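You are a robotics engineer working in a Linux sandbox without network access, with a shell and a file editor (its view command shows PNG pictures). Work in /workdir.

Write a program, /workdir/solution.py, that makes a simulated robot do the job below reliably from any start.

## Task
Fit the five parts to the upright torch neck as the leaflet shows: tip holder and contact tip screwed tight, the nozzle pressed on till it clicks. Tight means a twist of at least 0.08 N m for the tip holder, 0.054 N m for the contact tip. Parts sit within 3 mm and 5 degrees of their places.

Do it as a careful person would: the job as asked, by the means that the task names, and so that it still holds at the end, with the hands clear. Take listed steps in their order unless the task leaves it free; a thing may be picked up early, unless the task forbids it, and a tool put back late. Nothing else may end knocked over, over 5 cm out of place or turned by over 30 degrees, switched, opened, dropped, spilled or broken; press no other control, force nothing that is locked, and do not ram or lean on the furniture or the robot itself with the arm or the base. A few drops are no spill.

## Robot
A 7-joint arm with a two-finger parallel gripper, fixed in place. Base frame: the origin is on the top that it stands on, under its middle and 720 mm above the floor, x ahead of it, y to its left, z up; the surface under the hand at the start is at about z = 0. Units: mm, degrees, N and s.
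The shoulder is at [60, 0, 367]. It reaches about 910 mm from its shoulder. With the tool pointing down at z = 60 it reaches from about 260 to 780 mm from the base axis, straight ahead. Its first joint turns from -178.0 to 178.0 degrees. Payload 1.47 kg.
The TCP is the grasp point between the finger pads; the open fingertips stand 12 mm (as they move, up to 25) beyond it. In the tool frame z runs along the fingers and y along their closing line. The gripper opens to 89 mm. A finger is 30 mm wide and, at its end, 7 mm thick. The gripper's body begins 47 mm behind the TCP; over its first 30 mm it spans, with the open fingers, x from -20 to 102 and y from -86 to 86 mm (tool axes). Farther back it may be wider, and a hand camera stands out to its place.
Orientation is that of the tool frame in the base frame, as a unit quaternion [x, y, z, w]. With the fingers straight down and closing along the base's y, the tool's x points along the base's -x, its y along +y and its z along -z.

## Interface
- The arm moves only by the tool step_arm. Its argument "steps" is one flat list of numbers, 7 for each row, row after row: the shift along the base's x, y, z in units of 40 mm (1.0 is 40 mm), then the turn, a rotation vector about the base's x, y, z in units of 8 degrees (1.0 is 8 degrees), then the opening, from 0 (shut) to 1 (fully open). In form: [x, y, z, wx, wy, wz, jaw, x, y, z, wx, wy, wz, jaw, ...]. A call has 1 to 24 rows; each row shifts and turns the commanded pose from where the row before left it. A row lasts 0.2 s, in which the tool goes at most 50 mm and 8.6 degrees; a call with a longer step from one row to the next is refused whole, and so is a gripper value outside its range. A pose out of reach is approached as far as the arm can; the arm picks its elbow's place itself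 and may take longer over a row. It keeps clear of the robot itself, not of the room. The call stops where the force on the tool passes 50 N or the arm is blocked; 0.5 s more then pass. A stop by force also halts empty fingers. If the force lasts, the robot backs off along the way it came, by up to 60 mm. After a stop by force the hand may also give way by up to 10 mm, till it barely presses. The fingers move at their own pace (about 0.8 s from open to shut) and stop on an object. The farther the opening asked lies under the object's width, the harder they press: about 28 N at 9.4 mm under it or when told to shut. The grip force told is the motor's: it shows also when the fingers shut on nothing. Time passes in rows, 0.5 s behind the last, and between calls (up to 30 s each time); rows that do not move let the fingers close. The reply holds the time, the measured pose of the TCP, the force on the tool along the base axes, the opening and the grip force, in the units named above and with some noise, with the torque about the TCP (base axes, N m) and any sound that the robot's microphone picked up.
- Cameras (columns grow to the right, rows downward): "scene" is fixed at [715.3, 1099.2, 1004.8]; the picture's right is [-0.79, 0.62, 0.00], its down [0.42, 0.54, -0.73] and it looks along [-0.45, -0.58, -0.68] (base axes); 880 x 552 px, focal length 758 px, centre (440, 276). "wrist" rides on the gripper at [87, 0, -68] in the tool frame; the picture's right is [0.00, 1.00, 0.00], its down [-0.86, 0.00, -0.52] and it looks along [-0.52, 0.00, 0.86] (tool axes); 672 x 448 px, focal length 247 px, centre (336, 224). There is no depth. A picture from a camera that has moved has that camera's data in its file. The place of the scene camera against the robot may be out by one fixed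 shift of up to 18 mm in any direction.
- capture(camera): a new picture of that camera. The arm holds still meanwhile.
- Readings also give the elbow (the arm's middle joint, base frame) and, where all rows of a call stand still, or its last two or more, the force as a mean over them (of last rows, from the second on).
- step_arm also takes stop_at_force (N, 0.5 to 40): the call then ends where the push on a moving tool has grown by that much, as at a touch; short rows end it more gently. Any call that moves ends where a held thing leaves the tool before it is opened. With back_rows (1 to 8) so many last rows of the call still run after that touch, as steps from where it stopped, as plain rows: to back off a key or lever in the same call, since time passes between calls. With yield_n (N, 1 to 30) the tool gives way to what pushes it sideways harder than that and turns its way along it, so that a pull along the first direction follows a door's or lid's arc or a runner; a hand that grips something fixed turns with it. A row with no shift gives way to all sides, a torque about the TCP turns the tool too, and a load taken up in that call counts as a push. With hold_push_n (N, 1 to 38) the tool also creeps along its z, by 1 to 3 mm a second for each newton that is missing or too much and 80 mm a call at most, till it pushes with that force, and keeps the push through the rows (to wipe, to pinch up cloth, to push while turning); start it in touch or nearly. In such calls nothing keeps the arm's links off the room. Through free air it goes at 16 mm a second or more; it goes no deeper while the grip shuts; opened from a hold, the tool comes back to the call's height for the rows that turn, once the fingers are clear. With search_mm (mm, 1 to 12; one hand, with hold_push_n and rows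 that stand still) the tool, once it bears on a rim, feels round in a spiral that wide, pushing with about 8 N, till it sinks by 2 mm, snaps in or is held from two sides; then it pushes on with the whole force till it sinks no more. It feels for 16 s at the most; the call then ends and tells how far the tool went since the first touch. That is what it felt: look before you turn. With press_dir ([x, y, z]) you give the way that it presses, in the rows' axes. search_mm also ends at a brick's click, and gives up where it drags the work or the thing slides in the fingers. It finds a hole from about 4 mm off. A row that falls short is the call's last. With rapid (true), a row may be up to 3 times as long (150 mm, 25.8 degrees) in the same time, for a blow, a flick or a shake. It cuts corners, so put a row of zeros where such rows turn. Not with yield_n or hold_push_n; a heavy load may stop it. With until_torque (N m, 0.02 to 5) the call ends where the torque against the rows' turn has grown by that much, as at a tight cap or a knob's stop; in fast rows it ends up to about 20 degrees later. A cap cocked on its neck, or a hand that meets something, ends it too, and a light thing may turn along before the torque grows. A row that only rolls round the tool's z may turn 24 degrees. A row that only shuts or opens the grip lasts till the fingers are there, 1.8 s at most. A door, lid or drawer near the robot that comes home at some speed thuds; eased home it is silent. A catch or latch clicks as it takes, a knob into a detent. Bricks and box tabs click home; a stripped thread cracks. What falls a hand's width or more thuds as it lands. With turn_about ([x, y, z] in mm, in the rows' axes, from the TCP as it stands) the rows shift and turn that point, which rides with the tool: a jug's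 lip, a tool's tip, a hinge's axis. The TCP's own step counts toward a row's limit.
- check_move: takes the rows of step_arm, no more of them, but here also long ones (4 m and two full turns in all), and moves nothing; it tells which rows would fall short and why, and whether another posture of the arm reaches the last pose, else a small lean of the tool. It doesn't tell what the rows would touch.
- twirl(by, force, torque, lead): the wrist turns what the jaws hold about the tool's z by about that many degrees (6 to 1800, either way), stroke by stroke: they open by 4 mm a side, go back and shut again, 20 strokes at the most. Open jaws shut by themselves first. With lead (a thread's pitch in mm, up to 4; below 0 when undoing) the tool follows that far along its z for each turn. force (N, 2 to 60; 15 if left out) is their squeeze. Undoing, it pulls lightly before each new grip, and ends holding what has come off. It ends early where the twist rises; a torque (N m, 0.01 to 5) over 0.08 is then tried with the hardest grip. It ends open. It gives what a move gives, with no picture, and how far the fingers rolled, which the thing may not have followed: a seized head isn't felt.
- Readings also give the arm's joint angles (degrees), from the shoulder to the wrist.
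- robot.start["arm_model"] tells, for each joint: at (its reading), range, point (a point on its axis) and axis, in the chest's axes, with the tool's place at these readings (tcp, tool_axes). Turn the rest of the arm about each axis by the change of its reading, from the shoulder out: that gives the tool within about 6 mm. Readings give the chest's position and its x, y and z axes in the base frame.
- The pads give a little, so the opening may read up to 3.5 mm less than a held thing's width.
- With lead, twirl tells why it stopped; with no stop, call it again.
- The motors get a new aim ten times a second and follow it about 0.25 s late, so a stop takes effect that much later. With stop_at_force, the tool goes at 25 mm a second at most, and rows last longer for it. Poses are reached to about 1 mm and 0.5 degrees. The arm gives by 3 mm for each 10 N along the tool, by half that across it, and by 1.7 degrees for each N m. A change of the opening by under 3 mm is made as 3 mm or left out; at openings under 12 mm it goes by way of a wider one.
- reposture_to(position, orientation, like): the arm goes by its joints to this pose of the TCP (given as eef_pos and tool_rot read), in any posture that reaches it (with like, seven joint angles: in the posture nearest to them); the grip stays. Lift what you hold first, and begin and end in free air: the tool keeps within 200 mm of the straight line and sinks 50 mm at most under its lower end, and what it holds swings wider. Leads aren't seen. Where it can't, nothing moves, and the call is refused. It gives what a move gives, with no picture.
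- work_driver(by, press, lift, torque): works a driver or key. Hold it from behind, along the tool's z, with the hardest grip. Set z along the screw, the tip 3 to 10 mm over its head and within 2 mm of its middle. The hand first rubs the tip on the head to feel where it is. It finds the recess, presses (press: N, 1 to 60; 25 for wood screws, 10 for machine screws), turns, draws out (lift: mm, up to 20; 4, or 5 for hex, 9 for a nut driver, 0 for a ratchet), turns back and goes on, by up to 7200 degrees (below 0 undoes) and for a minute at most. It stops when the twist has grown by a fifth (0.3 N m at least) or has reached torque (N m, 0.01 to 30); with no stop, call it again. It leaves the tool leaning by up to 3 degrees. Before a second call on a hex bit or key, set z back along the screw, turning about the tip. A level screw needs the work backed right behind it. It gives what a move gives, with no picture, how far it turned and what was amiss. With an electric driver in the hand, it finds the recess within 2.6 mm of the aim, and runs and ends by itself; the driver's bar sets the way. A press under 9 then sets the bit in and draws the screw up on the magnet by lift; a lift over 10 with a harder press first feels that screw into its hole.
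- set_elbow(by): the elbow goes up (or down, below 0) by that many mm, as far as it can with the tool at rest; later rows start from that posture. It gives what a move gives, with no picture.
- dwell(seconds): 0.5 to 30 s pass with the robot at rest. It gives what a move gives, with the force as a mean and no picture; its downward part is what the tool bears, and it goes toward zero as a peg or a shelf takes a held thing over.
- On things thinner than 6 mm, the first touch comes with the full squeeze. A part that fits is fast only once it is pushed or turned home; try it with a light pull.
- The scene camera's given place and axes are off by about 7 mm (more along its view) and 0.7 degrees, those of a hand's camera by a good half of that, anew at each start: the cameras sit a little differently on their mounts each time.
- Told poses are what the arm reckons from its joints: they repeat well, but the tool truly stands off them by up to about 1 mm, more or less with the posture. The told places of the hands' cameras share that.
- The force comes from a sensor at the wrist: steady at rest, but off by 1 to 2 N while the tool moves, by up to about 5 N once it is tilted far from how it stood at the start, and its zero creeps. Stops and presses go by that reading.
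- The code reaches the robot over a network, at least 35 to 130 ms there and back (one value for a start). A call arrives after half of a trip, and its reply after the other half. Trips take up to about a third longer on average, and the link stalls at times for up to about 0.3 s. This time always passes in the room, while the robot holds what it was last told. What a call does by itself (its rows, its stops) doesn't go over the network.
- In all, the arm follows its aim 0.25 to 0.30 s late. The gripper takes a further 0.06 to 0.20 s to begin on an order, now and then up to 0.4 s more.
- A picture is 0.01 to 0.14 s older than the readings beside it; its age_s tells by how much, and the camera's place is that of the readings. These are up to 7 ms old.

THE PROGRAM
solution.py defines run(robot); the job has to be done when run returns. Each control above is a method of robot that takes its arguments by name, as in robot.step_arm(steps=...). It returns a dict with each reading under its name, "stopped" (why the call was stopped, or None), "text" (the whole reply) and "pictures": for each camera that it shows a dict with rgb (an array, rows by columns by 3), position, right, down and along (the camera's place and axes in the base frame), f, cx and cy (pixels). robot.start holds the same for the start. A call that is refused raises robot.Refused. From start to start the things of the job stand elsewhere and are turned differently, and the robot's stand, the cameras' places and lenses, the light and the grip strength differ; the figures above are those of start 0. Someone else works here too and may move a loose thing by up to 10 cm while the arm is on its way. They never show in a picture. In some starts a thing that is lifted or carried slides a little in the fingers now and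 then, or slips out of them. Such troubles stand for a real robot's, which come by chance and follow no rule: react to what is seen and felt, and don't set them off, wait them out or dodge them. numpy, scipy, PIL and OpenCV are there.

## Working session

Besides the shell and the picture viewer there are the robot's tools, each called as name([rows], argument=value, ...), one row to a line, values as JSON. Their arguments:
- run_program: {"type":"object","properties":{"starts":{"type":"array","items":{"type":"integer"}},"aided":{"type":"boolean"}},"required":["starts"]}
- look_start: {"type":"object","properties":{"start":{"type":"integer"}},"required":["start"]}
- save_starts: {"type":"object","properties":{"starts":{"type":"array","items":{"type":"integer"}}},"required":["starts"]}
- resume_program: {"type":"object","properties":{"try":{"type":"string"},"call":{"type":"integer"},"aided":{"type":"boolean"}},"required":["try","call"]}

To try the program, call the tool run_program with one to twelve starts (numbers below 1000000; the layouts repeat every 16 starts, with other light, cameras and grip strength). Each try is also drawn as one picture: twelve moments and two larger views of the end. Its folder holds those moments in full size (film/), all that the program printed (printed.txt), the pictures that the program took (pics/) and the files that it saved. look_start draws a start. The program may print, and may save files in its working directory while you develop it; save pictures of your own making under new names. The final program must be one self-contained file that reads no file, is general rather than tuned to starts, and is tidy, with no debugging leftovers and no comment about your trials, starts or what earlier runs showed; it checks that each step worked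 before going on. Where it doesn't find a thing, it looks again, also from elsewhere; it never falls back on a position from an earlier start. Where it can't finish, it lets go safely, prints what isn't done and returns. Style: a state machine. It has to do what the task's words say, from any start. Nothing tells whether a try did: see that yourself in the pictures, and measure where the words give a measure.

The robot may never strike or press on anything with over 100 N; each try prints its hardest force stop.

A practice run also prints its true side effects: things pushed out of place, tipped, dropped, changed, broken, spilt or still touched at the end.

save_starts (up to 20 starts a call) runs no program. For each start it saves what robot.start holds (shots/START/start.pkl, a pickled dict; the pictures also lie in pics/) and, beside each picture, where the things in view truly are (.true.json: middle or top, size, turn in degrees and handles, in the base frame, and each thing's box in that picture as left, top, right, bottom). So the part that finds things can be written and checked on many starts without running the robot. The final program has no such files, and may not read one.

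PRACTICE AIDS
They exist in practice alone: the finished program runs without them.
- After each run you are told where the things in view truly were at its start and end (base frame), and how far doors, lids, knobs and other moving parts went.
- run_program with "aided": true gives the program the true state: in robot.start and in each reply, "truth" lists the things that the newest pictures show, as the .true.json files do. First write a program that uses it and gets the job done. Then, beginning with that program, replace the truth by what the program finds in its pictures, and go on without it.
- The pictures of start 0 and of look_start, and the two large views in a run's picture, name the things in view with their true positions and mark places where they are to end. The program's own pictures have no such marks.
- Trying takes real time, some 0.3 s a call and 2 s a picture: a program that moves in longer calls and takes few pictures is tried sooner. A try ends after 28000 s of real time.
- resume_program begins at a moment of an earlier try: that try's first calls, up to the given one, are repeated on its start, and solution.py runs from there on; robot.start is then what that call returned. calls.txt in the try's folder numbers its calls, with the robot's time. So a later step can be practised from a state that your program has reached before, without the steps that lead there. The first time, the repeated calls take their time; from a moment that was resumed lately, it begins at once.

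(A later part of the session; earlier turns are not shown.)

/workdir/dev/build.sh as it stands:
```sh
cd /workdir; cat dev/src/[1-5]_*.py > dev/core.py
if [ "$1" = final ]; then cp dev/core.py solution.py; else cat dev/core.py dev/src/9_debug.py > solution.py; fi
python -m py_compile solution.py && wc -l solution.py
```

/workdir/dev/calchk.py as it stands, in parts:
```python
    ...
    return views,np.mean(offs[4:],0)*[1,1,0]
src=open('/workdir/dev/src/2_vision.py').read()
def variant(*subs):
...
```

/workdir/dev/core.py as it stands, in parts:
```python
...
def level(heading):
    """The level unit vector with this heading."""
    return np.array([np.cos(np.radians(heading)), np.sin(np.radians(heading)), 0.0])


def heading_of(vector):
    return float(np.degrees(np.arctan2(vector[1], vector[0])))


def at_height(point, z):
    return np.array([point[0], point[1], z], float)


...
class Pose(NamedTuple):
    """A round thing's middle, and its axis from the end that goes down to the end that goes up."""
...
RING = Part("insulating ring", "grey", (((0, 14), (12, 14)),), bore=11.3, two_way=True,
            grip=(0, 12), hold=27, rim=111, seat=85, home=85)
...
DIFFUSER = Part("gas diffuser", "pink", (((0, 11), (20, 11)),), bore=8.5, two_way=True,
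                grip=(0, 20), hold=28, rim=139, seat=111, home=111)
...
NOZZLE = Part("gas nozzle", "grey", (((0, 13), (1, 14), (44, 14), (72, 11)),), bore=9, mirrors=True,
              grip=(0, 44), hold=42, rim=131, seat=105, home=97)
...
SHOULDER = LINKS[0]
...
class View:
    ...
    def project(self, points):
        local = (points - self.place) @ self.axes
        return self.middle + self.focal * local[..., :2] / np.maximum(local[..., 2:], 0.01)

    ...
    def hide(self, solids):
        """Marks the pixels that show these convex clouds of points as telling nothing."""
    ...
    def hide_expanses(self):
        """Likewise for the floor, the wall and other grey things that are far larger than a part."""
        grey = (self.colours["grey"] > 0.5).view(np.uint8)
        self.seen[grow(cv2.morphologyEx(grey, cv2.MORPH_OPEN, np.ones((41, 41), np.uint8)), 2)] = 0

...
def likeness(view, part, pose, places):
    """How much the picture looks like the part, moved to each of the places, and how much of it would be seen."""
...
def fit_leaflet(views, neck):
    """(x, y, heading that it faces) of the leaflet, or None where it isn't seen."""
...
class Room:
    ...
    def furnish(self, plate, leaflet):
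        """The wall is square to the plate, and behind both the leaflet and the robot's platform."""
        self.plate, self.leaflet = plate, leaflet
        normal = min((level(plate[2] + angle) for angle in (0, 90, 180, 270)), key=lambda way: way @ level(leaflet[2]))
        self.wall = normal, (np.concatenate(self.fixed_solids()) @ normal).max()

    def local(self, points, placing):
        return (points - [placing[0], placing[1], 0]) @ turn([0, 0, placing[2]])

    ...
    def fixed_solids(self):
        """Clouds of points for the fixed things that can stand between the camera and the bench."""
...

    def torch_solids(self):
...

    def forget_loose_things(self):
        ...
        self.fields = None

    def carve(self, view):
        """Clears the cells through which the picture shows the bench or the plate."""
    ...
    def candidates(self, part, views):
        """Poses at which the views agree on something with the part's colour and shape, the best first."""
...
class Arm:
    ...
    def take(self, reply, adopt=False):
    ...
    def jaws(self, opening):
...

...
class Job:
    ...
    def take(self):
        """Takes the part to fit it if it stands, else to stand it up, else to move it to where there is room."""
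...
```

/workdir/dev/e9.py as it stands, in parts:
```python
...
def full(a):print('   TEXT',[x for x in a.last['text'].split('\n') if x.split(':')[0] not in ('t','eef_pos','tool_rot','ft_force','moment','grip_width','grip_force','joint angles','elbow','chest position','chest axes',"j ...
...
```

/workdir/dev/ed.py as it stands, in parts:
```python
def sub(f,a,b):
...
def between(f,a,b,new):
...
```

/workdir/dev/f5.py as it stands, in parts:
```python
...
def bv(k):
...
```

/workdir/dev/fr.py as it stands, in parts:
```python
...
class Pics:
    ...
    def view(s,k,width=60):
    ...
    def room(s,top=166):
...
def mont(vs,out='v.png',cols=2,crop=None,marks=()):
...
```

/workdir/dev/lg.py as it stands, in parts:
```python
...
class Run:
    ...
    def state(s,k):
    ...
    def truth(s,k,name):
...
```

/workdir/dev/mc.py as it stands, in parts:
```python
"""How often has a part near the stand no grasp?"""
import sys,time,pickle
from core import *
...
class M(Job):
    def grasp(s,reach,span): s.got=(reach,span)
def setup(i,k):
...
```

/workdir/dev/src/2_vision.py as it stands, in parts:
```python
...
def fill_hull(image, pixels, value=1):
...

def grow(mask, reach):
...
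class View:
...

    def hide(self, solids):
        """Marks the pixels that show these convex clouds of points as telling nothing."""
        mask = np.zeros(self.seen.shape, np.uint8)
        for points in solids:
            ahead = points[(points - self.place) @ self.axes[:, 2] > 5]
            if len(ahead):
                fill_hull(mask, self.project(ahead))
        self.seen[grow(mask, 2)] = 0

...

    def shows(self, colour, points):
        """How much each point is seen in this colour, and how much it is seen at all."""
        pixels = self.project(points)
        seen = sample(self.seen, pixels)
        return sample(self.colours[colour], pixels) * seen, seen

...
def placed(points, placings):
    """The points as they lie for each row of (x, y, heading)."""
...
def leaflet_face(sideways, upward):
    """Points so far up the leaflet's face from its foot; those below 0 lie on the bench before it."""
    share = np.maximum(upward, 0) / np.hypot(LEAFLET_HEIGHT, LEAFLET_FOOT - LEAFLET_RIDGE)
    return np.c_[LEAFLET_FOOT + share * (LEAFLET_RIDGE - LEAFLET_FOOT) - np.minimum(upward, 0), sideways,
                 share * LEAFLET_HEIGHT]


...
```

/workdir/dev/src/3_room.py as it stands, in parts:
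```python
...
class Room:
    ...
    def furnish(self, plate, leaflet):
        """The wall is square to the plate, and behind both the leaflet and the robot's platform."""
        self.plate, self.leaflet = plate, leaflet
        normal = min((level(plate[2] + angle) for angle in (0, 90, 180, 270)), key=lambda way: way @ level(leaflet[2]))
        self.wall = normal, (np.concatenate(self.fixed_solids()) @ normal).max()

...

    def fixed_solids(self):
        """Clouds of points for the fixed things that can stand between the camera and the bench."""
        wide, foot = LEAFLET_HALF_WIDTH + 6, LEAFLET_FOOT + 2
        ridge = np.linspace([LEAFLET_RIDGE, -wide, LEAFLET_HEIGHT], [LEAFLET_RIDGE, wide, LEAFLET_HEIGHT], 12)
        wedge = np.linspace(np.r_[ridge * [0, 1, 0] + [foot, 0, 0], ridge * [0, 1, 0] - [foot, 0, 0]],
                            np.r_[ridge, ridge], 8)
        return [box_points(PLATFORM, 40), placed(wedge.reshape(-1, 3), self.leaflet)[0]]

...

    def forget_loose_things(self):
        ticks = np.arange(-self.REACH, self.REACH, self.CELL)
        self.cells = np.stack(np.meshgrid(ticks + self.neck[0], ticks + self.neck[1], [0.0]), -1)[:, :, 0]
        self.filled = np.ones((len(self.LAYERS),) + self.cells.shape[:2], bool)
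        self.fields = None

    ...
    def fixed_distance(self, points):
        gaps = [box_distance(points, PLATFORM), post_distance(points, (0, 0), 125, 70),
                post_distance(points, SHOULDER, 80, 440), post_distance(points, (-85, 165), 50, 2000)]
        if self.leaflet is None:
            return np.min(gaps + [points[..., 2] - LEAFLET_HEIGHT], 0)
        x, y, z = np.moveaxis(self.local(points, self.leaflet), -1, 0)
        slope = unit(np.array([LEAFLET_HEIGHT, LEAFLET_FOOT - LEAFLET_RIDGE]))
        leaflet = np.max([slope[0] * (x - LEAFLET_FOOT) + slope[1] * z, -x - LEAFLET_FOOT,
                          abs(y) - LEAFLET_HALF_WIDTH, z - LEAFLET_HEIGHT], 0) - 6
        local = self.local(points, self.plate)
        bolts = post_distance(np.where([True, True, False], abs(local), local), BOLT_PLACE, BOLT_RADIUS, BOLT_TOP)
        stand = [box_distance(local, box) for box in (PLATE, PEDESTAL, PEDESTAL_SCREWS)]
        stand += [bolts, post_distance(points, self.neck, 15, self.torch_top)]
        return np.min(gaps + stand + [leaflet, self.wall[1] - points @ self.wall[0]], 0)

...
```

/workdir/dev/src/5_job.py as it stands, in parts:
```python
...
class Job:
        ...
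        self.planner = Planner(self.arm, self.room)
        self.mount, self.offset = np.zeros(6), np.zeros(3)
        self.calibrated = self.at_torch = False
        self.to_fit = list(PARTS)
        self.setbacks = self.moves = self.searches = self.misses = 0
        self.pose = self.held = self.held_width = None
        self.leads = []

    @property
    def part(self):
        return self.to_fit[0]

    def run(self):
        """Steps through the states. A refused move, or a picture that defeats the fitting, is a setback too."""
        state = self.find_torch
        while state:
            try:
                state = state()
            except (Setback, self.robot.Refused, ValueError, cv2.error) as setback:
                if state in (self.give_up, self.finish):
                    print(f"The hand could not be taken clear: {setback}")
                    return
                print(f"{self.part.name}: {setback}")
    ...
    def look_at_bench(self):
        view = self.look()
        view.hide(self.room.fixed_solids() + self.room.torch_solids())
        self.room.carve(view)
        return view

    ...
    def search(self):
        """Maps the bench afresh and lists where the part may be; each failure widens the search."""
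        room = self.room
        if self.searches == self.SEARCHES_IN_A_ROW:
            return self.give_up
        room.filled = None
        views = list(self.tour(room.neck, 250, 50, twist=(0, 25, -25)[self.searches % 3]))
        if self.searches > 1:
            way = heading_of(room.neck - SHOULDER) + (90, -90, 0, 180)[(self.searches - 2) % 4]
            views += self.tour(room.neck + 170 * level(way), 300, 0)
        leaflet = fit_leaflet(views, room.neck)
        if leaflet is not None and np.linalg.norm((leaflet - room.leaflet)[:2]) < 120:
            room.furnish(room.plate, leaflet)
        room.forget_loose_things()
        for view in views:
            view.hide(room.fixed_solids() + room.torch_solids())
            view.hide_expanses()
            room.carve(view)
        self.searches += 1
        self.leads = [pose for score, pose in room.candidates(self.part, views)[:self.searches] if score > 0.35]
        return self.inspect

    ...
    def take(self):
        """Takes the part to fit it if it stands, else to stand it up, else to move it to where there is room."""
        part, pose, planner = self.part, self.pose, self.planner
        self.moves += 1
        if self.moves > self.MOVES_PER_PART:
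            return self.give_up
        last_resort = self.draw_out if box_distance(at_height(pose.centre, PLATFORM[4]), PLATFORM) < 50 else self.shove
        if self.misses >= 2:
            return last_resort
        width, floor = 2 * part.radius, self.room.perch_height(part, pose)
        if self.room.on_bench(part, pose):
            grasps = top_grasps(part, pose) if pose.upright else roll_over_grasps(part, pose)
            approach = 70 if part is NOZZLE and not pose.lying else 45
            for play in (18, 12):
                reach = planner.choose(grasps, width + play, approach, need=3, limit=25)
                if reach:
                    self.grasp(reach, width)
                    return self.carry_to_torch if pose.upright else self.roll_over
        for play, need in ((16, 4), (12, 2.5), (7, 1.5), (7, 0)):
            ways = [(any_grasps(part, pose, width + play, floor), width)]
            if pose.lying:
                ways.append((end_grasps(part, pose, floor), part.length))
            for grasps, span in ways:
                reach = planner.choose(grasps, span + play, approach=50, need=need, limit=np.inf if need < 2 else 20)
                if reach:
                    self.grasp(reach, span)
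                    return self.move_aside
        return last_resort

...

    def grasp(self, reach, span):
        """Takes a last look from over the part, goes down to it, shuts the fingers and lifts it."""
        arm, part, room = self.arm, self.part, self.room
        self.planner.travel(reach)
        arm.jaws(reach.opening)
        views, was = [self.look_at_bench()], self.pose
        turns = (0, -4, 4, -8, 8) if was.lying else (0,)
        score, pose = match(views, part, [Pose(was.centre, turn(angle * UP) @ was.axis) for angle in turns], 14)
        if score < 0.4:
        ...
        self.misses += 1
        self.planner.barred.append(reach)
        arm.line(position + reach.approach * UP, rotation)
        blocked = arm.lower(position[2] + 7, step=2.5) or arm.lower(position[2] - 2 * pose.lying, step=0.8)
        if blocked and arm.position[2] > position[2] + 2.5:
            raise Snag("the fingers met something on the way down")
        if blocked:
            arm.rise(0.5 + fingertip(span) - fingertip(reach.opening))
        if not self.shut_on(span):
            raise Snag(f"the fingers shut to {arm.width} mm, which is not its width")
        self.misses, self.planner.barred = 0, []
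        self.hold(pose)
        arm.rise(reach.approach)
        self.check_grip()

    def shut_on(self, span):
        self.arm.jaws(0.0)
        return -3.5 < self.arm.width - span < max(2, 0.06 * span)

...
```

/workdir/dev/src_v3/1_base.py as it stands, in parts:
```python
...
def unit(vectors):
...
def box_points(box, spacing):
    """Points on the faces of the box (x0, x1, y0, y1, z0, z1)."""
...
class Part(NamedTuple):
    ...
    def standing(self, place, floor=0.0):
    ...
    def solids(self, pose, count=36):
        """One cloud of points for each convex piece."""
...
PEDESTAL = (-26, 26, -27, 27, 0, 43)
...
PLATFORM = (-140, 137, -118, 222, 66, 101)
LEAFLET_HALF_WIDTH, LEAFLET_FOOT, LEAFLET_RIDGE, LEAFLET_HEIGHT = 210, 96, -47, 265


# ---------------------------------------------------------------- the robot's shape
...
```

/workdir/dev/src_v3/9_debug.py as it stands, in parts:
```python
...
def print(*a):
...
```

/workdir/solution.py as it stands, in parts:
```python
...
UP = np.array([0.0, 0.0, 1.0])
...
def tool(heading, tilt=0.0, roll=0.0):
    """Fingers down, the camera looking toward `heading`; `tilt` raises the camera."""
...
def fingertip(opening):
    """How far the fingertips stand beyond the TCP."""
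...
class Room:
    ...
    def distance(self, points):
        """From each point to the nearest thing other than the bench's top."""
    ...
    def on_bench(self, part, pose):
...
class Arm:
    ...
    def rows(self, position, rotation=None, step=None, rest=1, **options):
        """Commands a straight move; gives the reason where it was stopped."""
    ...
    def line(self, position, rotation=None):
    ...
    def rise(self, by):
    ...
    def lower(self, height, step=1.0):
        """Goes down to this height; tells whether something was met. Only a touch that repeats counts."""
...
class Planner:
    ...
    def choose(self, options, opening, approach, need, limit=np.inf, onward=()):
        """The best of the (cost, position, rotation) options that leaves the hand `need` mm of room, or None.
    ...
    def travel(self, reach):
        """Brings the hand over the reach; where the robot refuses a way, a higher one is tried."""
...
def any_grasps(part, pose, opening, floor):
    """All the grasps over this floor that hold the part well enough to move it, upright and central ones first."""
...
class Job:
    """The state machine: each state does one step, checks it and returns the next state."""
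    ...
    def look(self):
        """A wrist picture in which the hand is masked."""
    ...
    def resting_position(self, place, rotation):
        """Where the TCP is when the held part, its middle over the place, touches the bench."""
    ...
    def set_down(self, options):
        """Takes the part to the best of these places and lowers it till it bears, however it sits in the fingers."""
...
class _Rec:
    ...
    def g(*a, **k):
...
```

View /workdir/dev/v.png

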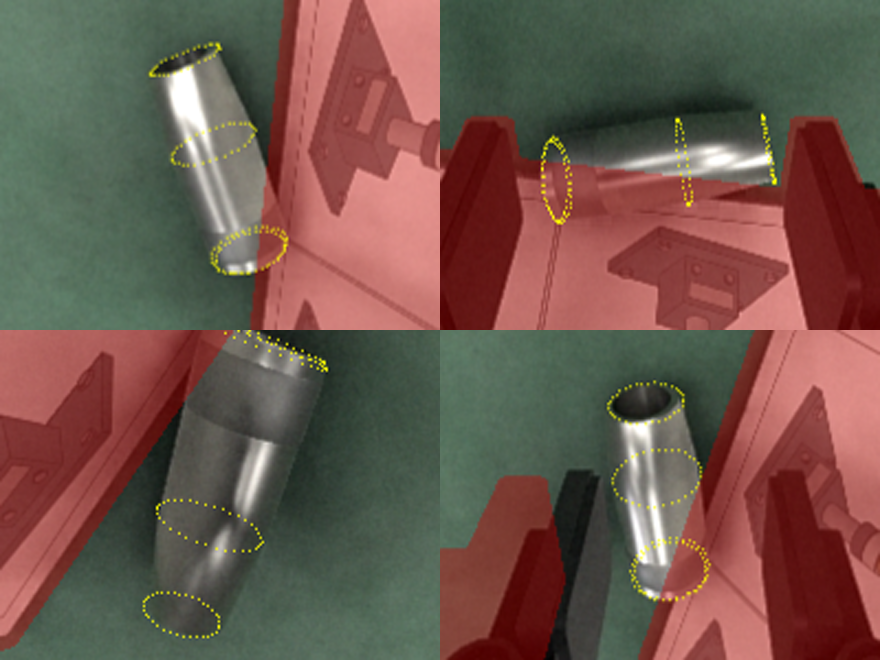

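```bash
cd /workdir/dev; cat > f6.py <<'EOF'
from fr import *
P=Pics('057_start20051');room=P.room()
A=[]
for ks in ((607,610,613,616),(629,632,635,638)):
  for ex in (1,0):
    V=[P.view(k) for k in ks];room.furnish(room.plate,fit_leaflet(V,room.neck));room.forget_loose_things()
    for v in V:
        v.hide(room.fixed_solids()+room.torch_solids())
        if ex:v.hide_expanses()
        room.carve(v)
    print(ks,ex,[(round(s,2),p.centre.round().tolist(),round(heading_of(p.axis))) for s,p in room.candidates(NOZZLE,V)[:4]])
    true=Pose(np.array([701.3,134.5,14]),level(61))
    print([likeness(v,NOZZLE,true,true.centre[None])[:,0].round(2).tolist() for v in V])
    if ex:A+=V
mont([v for v in A if abs(v.project(true.centre)/v.middle-1).max()<1],cols=3,crop=true.centre)
EOF
python f6.py
```

```text
(607, 610, 613, 616) 1 [(0.44, [367.0, 67.0, 14.0], 15), (0.35, [713.0, 161.0, 14.0], 60), (0.23, [284.0, -220.0, 36.0], 0), (0.22, [188.0, -142.0, 36.0], 0)]
[[0.28999999165534973, 0.0], [0.800000011920929, 0.0], [0.0, 0.0], [0.9599999785423279, 0.6100000143051147]]
(607, 610, 613, 616) 0 [(0.55, [534.0, 588.0, 36.0], 0), (0.44, [367.0, 67.0, 14.0], 15), (0.42, [355.0, 437.0, 36.0], 0), (0.4, [149.0, 234.0, 36.0], 0)]
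[[0.8999999761581421, 0.23999999463558197], [0.9599999785423279, 0.41999998688697815], [0.0, 0.0], [0.9800000190734863, 0.7099999785423279]]
(629, 632, 635, 638) 1 [(0.61, [670.0, 130.0, 36.0], 0), (0.61, [710.0, 151.0, 14.0], 60), (0.57, [184.0, 73.0, 36.0], 0), (0.41, [361.0, 78.0, 14.0], 45)]
[[0.9700000286102295, 0.6600000262260437], [0.0, 0.0], [0.7599999904632568, 0.0], [0.9599999785423279, 0.1899999976158142]]
(629, 632, 635, 638) 0 [(0.42, [288.0, 390.0, 36.0], 0), (0.39, [556.0, 653.0, 36.0], 0), (0.36, [256.0, 359.0, 36.0], 0), (0.33, [513.0, 606.0, 36.0], 0)]
[[1.0, 0.8700000047683716], [0.0, 0.0], [0.949999988079071, 0.33000001311302185], [0.9599999785423279, 0.1899999976158142]]
```

View /workdir/dev/v.png

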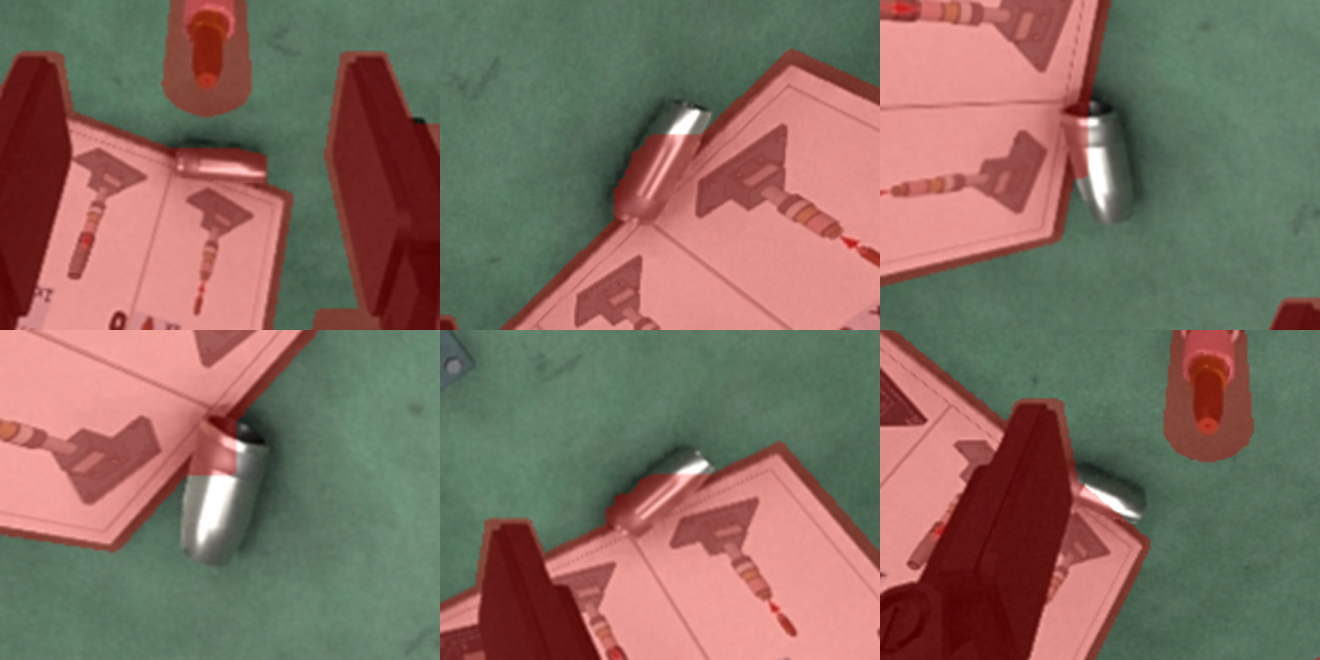

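```bash
cd /workdir/dev; grep -n "fixed_solids\|hide_expanses\|\.hide(" src/[1-5]*.py; cat > e_tmp.py <<'EOF'
from ed import *
between('2_vision.py','    def hide(self, solids):','    def shows(self','''    def covered(self, solids):
        """The pixels that show these convex clouds of points."""
        mask = np.zeros(self.seen.shape, np.uint8)
        for points in solids:
            ahead = points[(points - self.place) @ self.axes[:, 2] > 5]
            if len(ahead):
                fill_hull(mask, self.project(ahead))
        return grow(mask, 2)

    def hide(self, solids):
        """Marks the pixels that show these solids as telling nothing."""
        self.seen[self.covered(solids)] = 0

    def hide_expanses(self, leaflet):
        """Likewise for the floor, the wall and other grey things, beside the leaflet, far larger than a part."""
        grey = ((self.colours["grey"] > 0.5) & ~self.covered([leaflet])).view(np.uint8)
        self.seen[grow(cv2.morphologyEx(grey, cv2.MORPH_OPEN, np.ones((41, 41), np.uint8)), 2)] = 0

''')
between('3_room.py','    def fixed_solids(self):','    def forget_loose_things','''    def leaflet_solid(self, hem=-2.0):
        """A cloud of points for the leaflet, but for a hem this wide at the foot of its face."""
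        wide = np.linspace(-1, 1, 12) * (LEAFLET_HALF_WIDTH + 6)
        ridge, front = leaflet_face(wide, np.full(12, LEAFLET_SLANT)), leaflet_face(wide, np.full(12, hem))
        wedge = np.linspace(np.r_[front, ridge * [0, 1, 0] - [LEAFLET_FOOT + 2, 0, 0]], np.r_[ridge, ridge], 8)
        return placed(wedge.reshape(-1, 3), self.leaflet)[0]

    def screens(self, part):
        """Clouds of points for the fixed things that can hide this part or be mistaken for it."""
        pole = Part("", "", (((0, 14.5), (self.torch_top, 14.5)),))
        return [box_points(PLATFORM, 40), self.leaflet_solid() if part.colour == "grey" else self.leaflet_solid(25),
                placed(box_points(PEDESTAL, 60), self.plate)[0], *pole.solids(pole.standing(self.neck))]

''')
sub('3_room.py',"self.wall = normal, (np.concatenate(self.fixed_solids()) @ normal).max()","self.wall = normal, (np.r_[box_points(PLATFORM, 400), self.leaflet_solid()] @ normal).max()")
sub('3_room.py',"""        leaflet = np.max([slope[0] * (x - LEAFLET_FOOT) + slope[1] * z, -x - LEAFLET_FOOT,
                          abs(y) - LEAFLET_HALF_WIDTH, z - LEAFLET_HEIGHT], 0) - 6
""","""        leaflet = np.max([slope[0] * (x - LEAFLET_FOOT) + slope[1] * z + np.clip(5 - z / 8, -4, 4), -x - LEAFLET_FOOT,
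                          abs(y) - LEAFLET_HALF_WIDTH, z - LEAFLET_HEIGHT], 0) - 6
""") if 0 else None
sub('3_room.py',"""        slope = unit(np.array([LEAFLET_HEIGHT, LEAFLET_FOOT - LEAFLET_RIDGE]))
        leaflet = np.max([slope[0] * (x - LEAFLET_FOOT) + slope[1] * z, -x - LEAFLET_FOOT,
                          abs(y) - LEAFLET_HALF_WIDTH, z - LEAFLET_HEIGHT], 0) - 6
""","""        face = (LEAFLET_HEIGHT * (x - LEAFLET_FOOT) + (LEAFLET_FOOT - LEAFLET_RIDGE) * z) / LEAFLET_SLANT
        leaflet = np.max([face, -x - LEAFLET_FOOT, abs(y) - LEAFLET_HALF_WIDTH, z - LEAFLET_HEIGHT], 0)
        leaflet -= np.clip(z / 8, 1.5, 10)      # a safety margin, least at the foot, where parts come to lie
""")
sub('1_base.py',"LEAFLET_HEIGHT = 210, 96, -47, 265\n","LEAFLET_HEIGHT = 210, 96, -47, 265\nLEAFLET_SLANT = np.hypot(LEAFLET_HEIGHT, LEAFLET_FOOT - LEAFLET_RIDGE)\n")
sub('2_vision.py',"share = np.maximum(upward, 0) / np.hypot(LEAFLET_HEIGHT, LEAFLET_FOOT - LEAFLET_RIDGE)","share = np.maximum(upward, 0) / LEAFLET_SLANT")
sub('5_job.py',"""        view.hide(self.room.fixed_solids() + self.room.torch_solids())
""","""        view.hide(self.room.screens(self.part))
""")
sub('5_job.py',"""            view.hide(room.fixed_solids() + room.torch_solids())
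            view.hide_expanses()
""","""            view.hide(room.screens(self.part))
            view.hide_expanses(room.leaflet_solid())
""")
# a grip on the taper will do for moving a part aside
sub('1_base.py','''    @property
    def entered(self):''','''    @property
    def taper(self):
        """By how much it is narrower where it is narrowest."""
        return 2 * (self.radius - min(radius for piece in self.pieces for _, radius in piece))

    @property
    def entered(self):''')
sub('5_job.py',"""                    self.grasp(reach, span)
""","""                    self.grasp(reach, span, slack=part.taper)
""")
sub('5_job.py',"def grasp(self, reach, span):","def grasp(self, reach, span, slack=0.0):")
sub('5_job.py',"        if not self.shut_on(span):\n            raise Snag","        if not self.shut_on(span, slack):\n            raise Snag")
sub('5_job.py',"""    def shut_on(self, span):
        self.arm.jaws(0.0)
        return -3.5 < self.arm.width""","""    def shut_on(self, span, slack=0.0):
        self.arm.jaws(0.0)
        return -3.5 - slack < self.arm.width""")
EOF
python e_tmp.py; sh build.sh; awk 'length>120' src/[1-5]*.py; sed -i 's/v.hide(room.fixed_solids()+room.torch_solids())/v.hide(room.screens(NOZZLE))/; s/v.hide_expanses()/v.hide_expanses(room.leaflet_solid())/' f5.py f6.py; python f5.py; sed -i 's/def grasp(s,reach,span)/def grasp(s,reach,span,slack=0)/' mc.py
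```

```text
src/2_vision.py:87:    def hide_expanses(self):
src/3_room.py:16:        self.wall = normal, (np.concatenate(self.fixed_solids()) @ normal).max()
src/3_room.py:25:    def fixed_solids(self):
src/5_job.py:49:        view.hide([self.arm.position + box_points(box, 100) @ self.arm.rotation.T
src/5_job.py:55:        view.hide(self.room.fixed_solids() + self.room.torch_solids())
src/5_job.py:150:            view.hide(room.fixed_solids() + room.torch_solids())
src/5_job.py:151:            view.hide_expanses()
1972 solution.py
[680.1 -41.2 490.9]
(648,) 1.0 [701.4 134.4  14. ] 62 0.0 3.49
(651,) 0.62 [693.5 142.   14. ] -136 0.0 0.33
(655,) 0.94 [700.9 134.   14. ] 61 0.0 3.32
(648, 651) 0.68 [700.2 134.5  14. ] -120 0.0 0.28
(648, 651, 655) 0.94 [701.3 134.5  14. ] 61 0.0 1.94
(702,) 0.84 [695.9 137.1  14. ] 55 0.0 0.05
(706,) 0.99 [700.1 135.2  14. ] 64 0.0 4.96
(702, 706) 0.93 [699.9 135.2  14. ] 64 0.0 3.59
(607, 610, 613, 616) [(0.85, [700.0, 136.0, 14.0], 60), (0.44, [367.0, 67.0, 14.0], 15), (0.23, [284.0, -220.0, 36.0], 0), (0.22, [188.0, -142.0, 36.0], 0)]
(629, 632, 635, 638) [(0.88, [700.0, 136.0, 14.0], 60), (0.57, [184.0, 73.0, 36.0], 0), (0.41, [361.0, 78.0, 14.0], 45), (0.3, [105.0, 102.0, 14.0], 135)]
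(673, 676, 679, 683) [(0.88, [701.0, 137.0, 14.0], 60), (0.65, [233.0, -191.0, 36.0], 0), (0.43, [367.0, 67.0, 14.0], 15), (0.22, [320.0, -262.0, 36.0], 0)]
(690, 693, 696, 699) [(0.88, [700.0, 137.0, 14.0], 60), (0.57, [670.0, 136.0, 36.0], 0), (0.51, [160.0, 118.0, 36.0], 0), (0.51, [176.0, 98.0, 36.0], 0)]
(724, 727, 730, 733) [(0.96, [713.0, 117.0, 14.0], 120), (0.44, [367.0, 67.0, 14.0], 15), (0.22, [288.0, -223.0, 36.0], 0), (0.22, [347.0, -282.0, 36.0], 0)]
(746, 749, 752, 755) [(0.91, [712.0, 121.0, 14.0], 120), (0.42, [358.0, 77.0, 14.0], 45), (0.29, [159.0, 119.0, 36.0], 0), (0.28, [459.0, -328.0, 36.0], 0)]
(778, 781, 784, 787) [(0.86, [709.0, 124.0, 14.0], 120), (0.46, [366.0, 67.0, 14.0], 15), (0.28, [266.0, -243.0, 36.0], 0), (0.26, [169.0, -91.0, 36.0], 0)]
```

```bash
cd /workdir/dev; cat > mc5.py <<'EOF'
"""Planning for parts at the leaflet's foot."""
from mc import *
def one(seed):
    rng=np.random.default_rng(seed);k=seed%5;i=int(rng.integers(16))
    j=setup(i,k);part=j.part;L=j.room.leaflet
    stand=part in (RING,DIFFUSER) and rng.random()<.5
    skew=0 if rng.random()<.6 else rng.uniform(-90,90)
    for _ in range(100):
        y=rng.uniform(-190,190);x=LEAFLET_FOOT+60
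        while True:
            c=placed(np.array([[x,y,0.]]),L)[0,0]
            pose=part.standing(c) if stand else Pose(at_height(c,part.radius),level(L[2]+90+skew))
            lx,_,lz=j.room.local(np.concatenate(part.solids(pose)),L).T
            if ((LEAFLET_HEIGHT*(lx-LEAFLET_FOOT)+(LEAFLET_FOOT-LEAFLET_RIDGE)*lz)/LEAFLET_SLANT).min()<0.3:break
            x-=.3
        r=np.linalg.norm((c-SHOULDER)[:2])
        if 250<r<740:break
    j.pose=pose;t=time.process_time();j.got=(None,0)
    nxt=j.take().__name__;reach,span=j.got
    d='' if reach is None else f"{'end' if span!=2*part.radius else 'side'} play{reach.opening-span:.0f} tilt{np.degrees(np.arccos(min(1,-reach.rotation[2,2]))):.0f}"
    return k,f'L{i} {part.name[-6:]} r{r:.0f} {"stand" if stand else f"skew{skew:.0f}"} {nxt} {d} {time.process_time()-t:.0f}s'
if __name__=='__main__':
    with Pool(os.cpu_count()) as p: R=p.map(one,range(int(sys.argv[1])),chunksize=1)
    for k in range(5): print(' | '.join(l for kk,l in R if kk==k))
EOF
sed -i 's/^import sys,time,pickle$/import sys,time,pickle,os/' mc.py; python mc5.py 50
```

```text
L13 g ring r560 stand move_aside side play16 tilt0 0s | L10 g ring r506 skew0 move_aside end play16 tilt0 1s | L12 g ring r397 stand move_aside side play16 tilt0 0s | L14 g ring r328 skew0 move_aside end play16 tilt0 1s | L14 g ring r501 stand move_aside side play16 tilt0 0s | L8 g ring r518 stand move_aside side play16 tilt0 0s | L1 g ring r443 stand move_aside side play16 tilt0 0s | L1 g ring r259 stand move_aside side play7 tilt0 1s | L8 g ring r637 skew-79 move_aside side play7 tilt0 2s | L14 g ring r498 skew56 shove  4s
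L7 holder r711 skew-64 move_aside side play7 tilt12 2s | L7 holder r499 skew0 move_aside end play12 tilt0 1s | L2 holder r401 skew0 move_aside end play12 tilt0 1s | L8 holder r414 skew0 move_aside end play7 tilt0 2s | L4 holder r712 skew38 move_aside side play7 tilt12 2s | L13 holder r594 skew0 move_aside end play12 tilt0 1s | L8 holder r630 skew0 move_aside end play12 tilt0 1s | L6 holder r323 skew0 move_aside end play7 tilt0 2s | L10 holder r301 skew-67 move_aside side play7 tilt12 2s | L8 holder r481 skew0 move_aside end play7 tilt0 2s
L13 ffuser r622 stand move_aside side play16 tilt0 0s | L15 ffuser r406 skew-49 move_aside side play7 tilt12 2s | L9 ffuser r342 skew0 move_aside end play12 tilt7 2s | L11 ffuser r400 stand move_aside side play16 tilt0 0s | L12 ffuser r344 stand move_aside side play16 tilt0 0s | L0 ffuser r358 stand move_aside side play7 tilt30 2s | L14 ffuser r429 skew0 move_aside end play16 tilt0 1s | L2 ffuser r363 skew0 move_aside end play16 tilt0 1s | L1 ffuser r259 stand move_aside side play7 tilt30 2s | L1 ffuser r264 skew0 move_aside end play7 tilt7 3s
L12 ct tip r289 skew0 move_aside end play7 tilt0 1s | L11 ct tip r392 skew-33 shove  2s | L14 ct tip r405 skew56 move_aside side play7 tilt0 2s | L14 ct tip r341 skew-39 shove  2s | L0 ct tip r298 skew-67 draw_out  2s | L10 ct tip r602 skew48 shove  2s | L14 ct tip r646 skew0 move_aside end play12 tilt0 1s | L3 ct tip r492 skew0 move_aside end play7 tilt0 1s | L8 ct tip r387 skew0 move_aside end play7 tilt0 1s | L2 ct tip r434 skew0 move_aside end play12 tilt0 1s
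L11 nozzle r508 skew0 move_aside end play16 tilt0 1s | L6 nozzle r430 skew0 move_aside end play16 tilt0 1s | L2 nozzle r363 skew0 move_aside end play16 tilt0 1s | L9 nozzle r336 skew-41 move_aside side play7 tilt12 3s | L6 nozzle r441 skew0 move_aside end play16 tilt0 1s | L14 nozzle r501 skew0 move_aside end play16 tilt0 1s | L1 nozzle r462 skew-46 roll_over side play12 tilt18 0s | L15 nozzle r468 skew0 move_aside end play16 tilt0 1s | L10 nozzle r460 skew0 move_aside end play16 tilt0 1s | L0 nozzle r380 skew0 move_aside end play7 tilt30 5s
```

```bash
cd /workdir/dev; cat > stage.py <<'EOF'

# ======== development: first put each part up against the leaflet ========
_take = Job.take
_staged = set()
def _stage(self):
    part, pose, arm, room, planner = self.part, self.pose, self.arm, self.room, self.planner
    if part.name in _staged or not room.on_bench(part, pose): return _take(self)
    rng = np.random.default_rng(int(abs(self.robot.start['pictures']['wrist']['rgb'][:50].sum())) + len(_staged))
    width = 2 * part.radius
    grasps = [g for g in any_grasps(part, pose, width + 16, 0) if g[2][2, 2] < -0.999]
    reach = planner.choose(grasps, width + 16, 50, need=3)
    _staged.add(part.name)
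    if reach is None: print('STAGE no grasp'); return _take(self)
    self.grasp(reach, width)
    L = room.leaflet; skew = 0 if rng.random() < .65 else rng.uniform(-60, 60); options = []
    for y in range(-170, 171, 20):
        place = placed(np.array([[LEAFLET_FOOT + 75, y, 0.]]), L)[0, 0]
        for flip in (90, -90):
            R = tool(round(L[2] + flip + skew))
            options.append((rng.uniform(0, 6) + 30 * (room.distance(np.array([place + 40 * level(L[2]) + 3 * UP]))[0] < 25), self.resting_position(place, R), R))
    self.set_down(options)
    pose = self.leads[0]; way = -level(L[2])
    rear = ((np.concatenate(part.solids(pose)) - pose.centre) @ way).min()
    start = at_height(pose.centre + (rear - 7.5 - 6) * way, fingertip(0) + 1.5)
    reach = planner.choose([(0, start, tool(round(L[2] + s))) for s in (90, -90)], 0, 50, need=0)
    if reach is None: print('STAGE no push'); return self.search
    arm.jaws(0.0); planner.travel(reach); arm.lower(start[2], step=2.5)
    x = room.local(start, L)[0] - LEAFLET_FOOT
    arm.rows(arm.aim + max(x - 7.5 - (-rear + 0.6 * part.radius if not skew else -2 * rear) - 1, 0) * way * 0.62, step=4, stop_at_force=4.0)
    if not pose.lying or skew: arm.rows(arm.aim + max(room.local(arm.aim, L)[0] - LEAFLET_FOOT - 7.5 + 2 * rear - 1, 0) * way, step=3, stop_at_force=4.0)
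    arm.line(arm.aim - 10 * way); arm.rise(100)
    self.robot.dwell(seconds=3); self.look(); tr = self.robot.truth.get(part.name)
    print('STAGED', part.name, 'skew', round(skew), tr and (room.local(np.array(tr['centre']), L) - [LEAFLET_FOOT, 0, 0]), tr and (tr['yaw'] - L[2]) % 180)
    return self.search
Job.take = _stage
EOF
sh build.sh; cat stage.py >> ../solution.py; python -m py_compile ../solution.py
```

```text
1972 solution.py
```

run_program(starts=[3,8,14], aided=true)

```text
start 3: the program ran to its end; ended at 1779 s after 991 calls; force stops 0; side effects: none; picture: runs/058_start3/film.png
truly, at the start (base frame, mm): insulating ring middle [649.0, 402.0, 6.0], turned -54.0 degrees; gas diffuser middle [382.0, 276.0, 10.0], turned 26.0 degrees; tip holder middle [438.0, 20.0, 8.0], turned 71.0 degrees; contact tip middle [367.0, 136.0, 6.0], turned -20.0 degrees; gas nozzle middle [639.0, 159.0, 14.0], turned 162.0 degrees; leaflet middle [680.0, -42.0, 133.0], turned -139.0 degrees
truly, at the end (base frame, mm): insulating ring middle [483.0, 203.0, 91.0], turned -153.0 degrees; contact tip middle [483.0, 203.0, 149.0], turned 115.0 degrees; gas nozzle middle [483.0, 203.0, 133.0], turned 135.0 degrees; leaflet middle [685.0, -47.0, 133.0], turned -139.0 degrees
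STAGED insulating ring skew 0 [   9.8  -172.92    6.  ] 134.875
insulating ring: it slipped out of the fingers
insulating ring: it slipped out of the fingers
insulating ring: it slipped out of the fingers
STAGED tip holder skew 0 [ 75.72 186.75   8.  ] 26.27500000000009
tip holder: it slipped out of the fingers
tip holder: it slipped out of the fingers
tip holder: it slipped out of the fingers
STAGED gas diffuser skew 0 [342.42  21.69  10.  ] 75.42500000000001
STAGED contact tip skew 60 [251.9  119.45   6.  ] 28.525000000000034
STAGED gas nozzle skew -47 [ 88.99 -99.57  14.  ] 30.525000000000034
gas nozzle: it slipped out of the fingers
gas nozzle: pressed on, and it has clicked
All five parts are fitted.

start 8: the program ran to its end; ended at 1581 s after 885 calls; force stops 0; side effects: none; picture: runs/058_start8/film.png
truly, at the start (base frame, mm): insulating ring middle [115.0, 392.0, 6.0], turned 114.0 degrees; gas diffuser middle [278.0, 354.0, 10.0], turned -128.0 degrees; tip holder middle [211.0, 317.0, 8.0], turned -161.0 degrees; contact tip middle [162.0, 475.0, 6.0], turned 140.0 degrees; gas nozzle middle [239.0, 730.0, 14.0], turned -139.0 degrees; leaflet middle [-70.0, 542.0, 133.0], turned 103.0 degrees
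truly, at the end (base frame, mm): insulating ring middle [252.0, 465.0, 91.0], turned 173.0 degrees; gas diffuser middle [252.0, 465.0, 121.0], turned -102.0 degrees; tip holder middle [252.0, 465.0, 125.0], turned 145.0 degrees; contact tip middle [252.0, 465.0, 149.0], turned 117.0 degrees; gas nozzle middle [294.0, 780.0, 14.0], turned 131.0 degrees
STAGED insulating ring skew 0 [ 9.94 72.77  6.  ] 164.64999999999998
insulating ring: not found
insulating ring: it has shifted toward something else
insulating ring: it has shifted toward something else
insulating ring: it slipped out of the fingers
STAGED tip holder skew 7 [ 6.27 32.06  8.  ] 0.049999999999954525
STAGED gas diffuser skew 0 [ 5.4  72.21 10.  ] 75.90000000000003
STAGED contact tip skew 0 [  28.43 -130.14    6.  ] 0.375
contact tip: it slipped out of the fingers
contact tip: it slipped out of the fingers
gas nozzle: not found
gas nozzle: not found
gas nozzle: not found
gas nozzle: not found
gas nozzle: not found
gas nozzle: not found
Not done: gas nozzle

start 14: the program ran to its end; ended at 1619 s after 861 calls; force stops 0; side effects: none; picture: runs/058_start14/film.png
truly, at the start (base frame, mm): insulating ring middle [442.0, 135.0, 6.0], turned -155.0 degrees; gas diffuser middle [267.0, 91.0, 10.0], turned -57.0 degrees; tip holder middle [509.0, 407.0, 8.0], turned -26.0 degrees; contact tip middle [623.0, 98.0, 6.0], turned -17.0 degrees; gas nozzle middle [429.0, 322.0, 14.0], turned 26.0 degrees; leaflet middle [244.0, 495.0, 133.0], turned 45.0 degrees
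truly, at the end (base frame, mm): insulating ring middle [436.0, 222.0, 91.0], turned -81.0 degrees; contact tip middle [436.0, 221.0, 149.0], turned -84.0 degrees; gas nozzle middle [436.0, 221.0, 133.0], turned -98.0 degrees; leaflet middle [240.0, 502.0, 133.0], turned 44.0 degrees
STAGED insulating ring skew -19 [   9.61 -111.35    6.  ] 165.325
STAGED tip holder skew 0 [ 29.72 132.84   8.  ] 178.25
STAGED gas diffuser skew 10 [   5.35 -110.4    10.  ] 165.3
STAGED contact tip skew 0 [70.56 -9.35  6.  ] 0.14999999999997726
contact tip: it slipped out of the fingers
STAGED gas nozzle skew -51 [ 45.8  154.08  14.  ] 137.14999999999998
gas nozzle: it slipped out of the fingers
gas nozzle: it slipped out of the fingers
gas nozzle: pressed on, and it has clicked
All five parts are fitted.
```

```bash
cd /workdir/dev; python - <<'EOF'
from lg import *
r=Run('058_start8');last=None
for k in range(len(r.log)):
    t=r.truth(k,'nozzle')
    if t and (last is None or np.linalg.norm(np.array(t['centre'])-last)>2):
        last=np.array(t['centre']);print(k,r.log[k][0],r.state(k)[2]['t'],r.state(k)[0],t['centre'],t['yaw'])
EOF
awk '/== search gas nozzle/{p=1} p' ../runs/058_start8/debug.txt | grep -v "^   \[" | cut -c1-250 | grep -v "choose Reach\|refine" | head -40
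```

```text
0 start 0.0 [-81.9 443.4 383.7] [239.0, 730.0, 14.0] -139.0
87 reposture_to 132.2 [242.1 682.   80.4] [247.0, 737.0, 14.0] 165.0
88 step_arm 133.2 [242.  681.8  80. ] [294.0, 780.0, 14.0] 131.0
== search gas nozzle held None truth ([294.0, 780.0, 14.0], 90)
   fit_leaflet [-80.26 536.01 374.55] 1.3s
   candidates ((0.80 P([293.7  784.03  14.  ] az45.0 el0.0)) (0.70 P([324.2    6.53  36.  ] az0.0 el90.0)) (0.45 P([247.2  661.03  14.  ] az60.0 el0.0)) (0.28 P([159.7   11.53  36.  ] az0.0 el90.0)) (0.23 P([234.2   10.03  36.  ] az0.0 el90.0)) (0.22
== inspect gas nozzle held None truth ([294.0, 780.0, 14.0], 90)
   choose None 0.9s
== inspect gas nozzle held None truth ([294.0, 780.0, 14.0], 90)
gas nozzle: not found
== search gas nozzle held None truth ([294.0, 780.0, 14.0], 90)
   fit_leaflet [-80.26 536.26 374.77] 1.5s
   candidates ((0.40 P([235.2  659.53  14.  ] az90.0 el0.0)) (0.34 P([294.2  788.03  14.  ] az45.0 el0.0)) (0.30 P([477.2   17.03  36.  ] az0.0 el90.0)) (0.27 P([406.7   19.53  36.  ] az0.0 el90.0)) (0.27 P([334.2   14.53  36.  ] az0.0 el90.0)) (0.26
== inspect gas nozzle held None truth ([294.0, 780.0, 14.0], 90)
   identify (0.42 P([250.42 669.36  14.  ] az90.0 el0.0) 3.57) 0.3s
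== inspect gas nozzle held None truth ([294.0, 780.0, 14.0], 90)
gas nozzle: not found
== search gas nozzle held None truth ([294.0, 780.0, 14.0], 90)
   fit_leaflet [-79.52 537.73 374.62] 2.6s
   candidates ((0.83 P([296.7  784.53  14.  ] az45.0 el0.0)) (0.66 P([301.2   -2.97  36.  ] az0.0 el90.0)) (0.65 P([161.2    7.53  36.  ] az0.0 el90.0)) (0.50 P([266.2   -5.97  36.  ] az0.0 el90.0)) (0.50 P([210.2    6.03  36.  ] az0.0 el90.0)) (0.42
== inspect gas nozzle held None truth ([294.0, 780.0, 14.0], 90)
   choose None 0.8s
== inspect gas nozzle held None truth ([294.0, 780.0, 14.0], 90)
   identify (0.01 P([330.14 -26.67  14.  ] az6.5 el0.0) 0.17) 0.3s
== inspect gas nozzle held None truth ([294.0, 780.0, 14.0], 90)
   choose None 0.1s
== inspect gas nozzle held None truth ([294.0, 780.0, 14.0], 90)
gas nozzle: not found
== search gas nozzle held None truth ([294.0, 780.0, 14.0], 90)
   fit_leaflet [-80.26 536.26 374.48] 2.4s
   candidates ((0.82 P([293.7  784.03  14.  ] az45.0 el0.0)) (0.74 P([157.2  107.53  36.  ] az0.0 el90.0)) (0.62 P([384.2  -34.97  36.  ] az0.0 el90.0)) (0.59 P([159.2  -33.47  36.  ] az0.0 el90.0)) (0.52 P([294.2  -30.47  36.  ] az0.0 el90.0)) (0.49
== inspect gas nozzle held None truth ([294.0, 780.0, 14.0], 90)
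   choose None 0.8s
== inspect gas nozzle held None truth ([294.0, 780.0, 14.0], 90)
   identify (0.00 P([157.2  107.53  36.  ] az0.0 el-90.0) 0.00) 0.2s
== inspect gas nozzle held None truth ([294.0, 780.0, 14.0], 90)
   identify (0.00 P([384.07 -35.94  36.  ] az0.0 el90.0) 0.51) 0.2s
== inspect gas nozzle held None truth ([294.0, 780.0, 14.0], 90)
   choose None 0.1s
== inspect gas nozzle held None truth ([294.0, 780.0, 14.0], 90)
gas nozzle: not found
== search gas nozzle held None truth ([294.0, 780.0, 14.0], 90)
   fit_leaflet [-80.52 536.48 374.77] 2.5s
```

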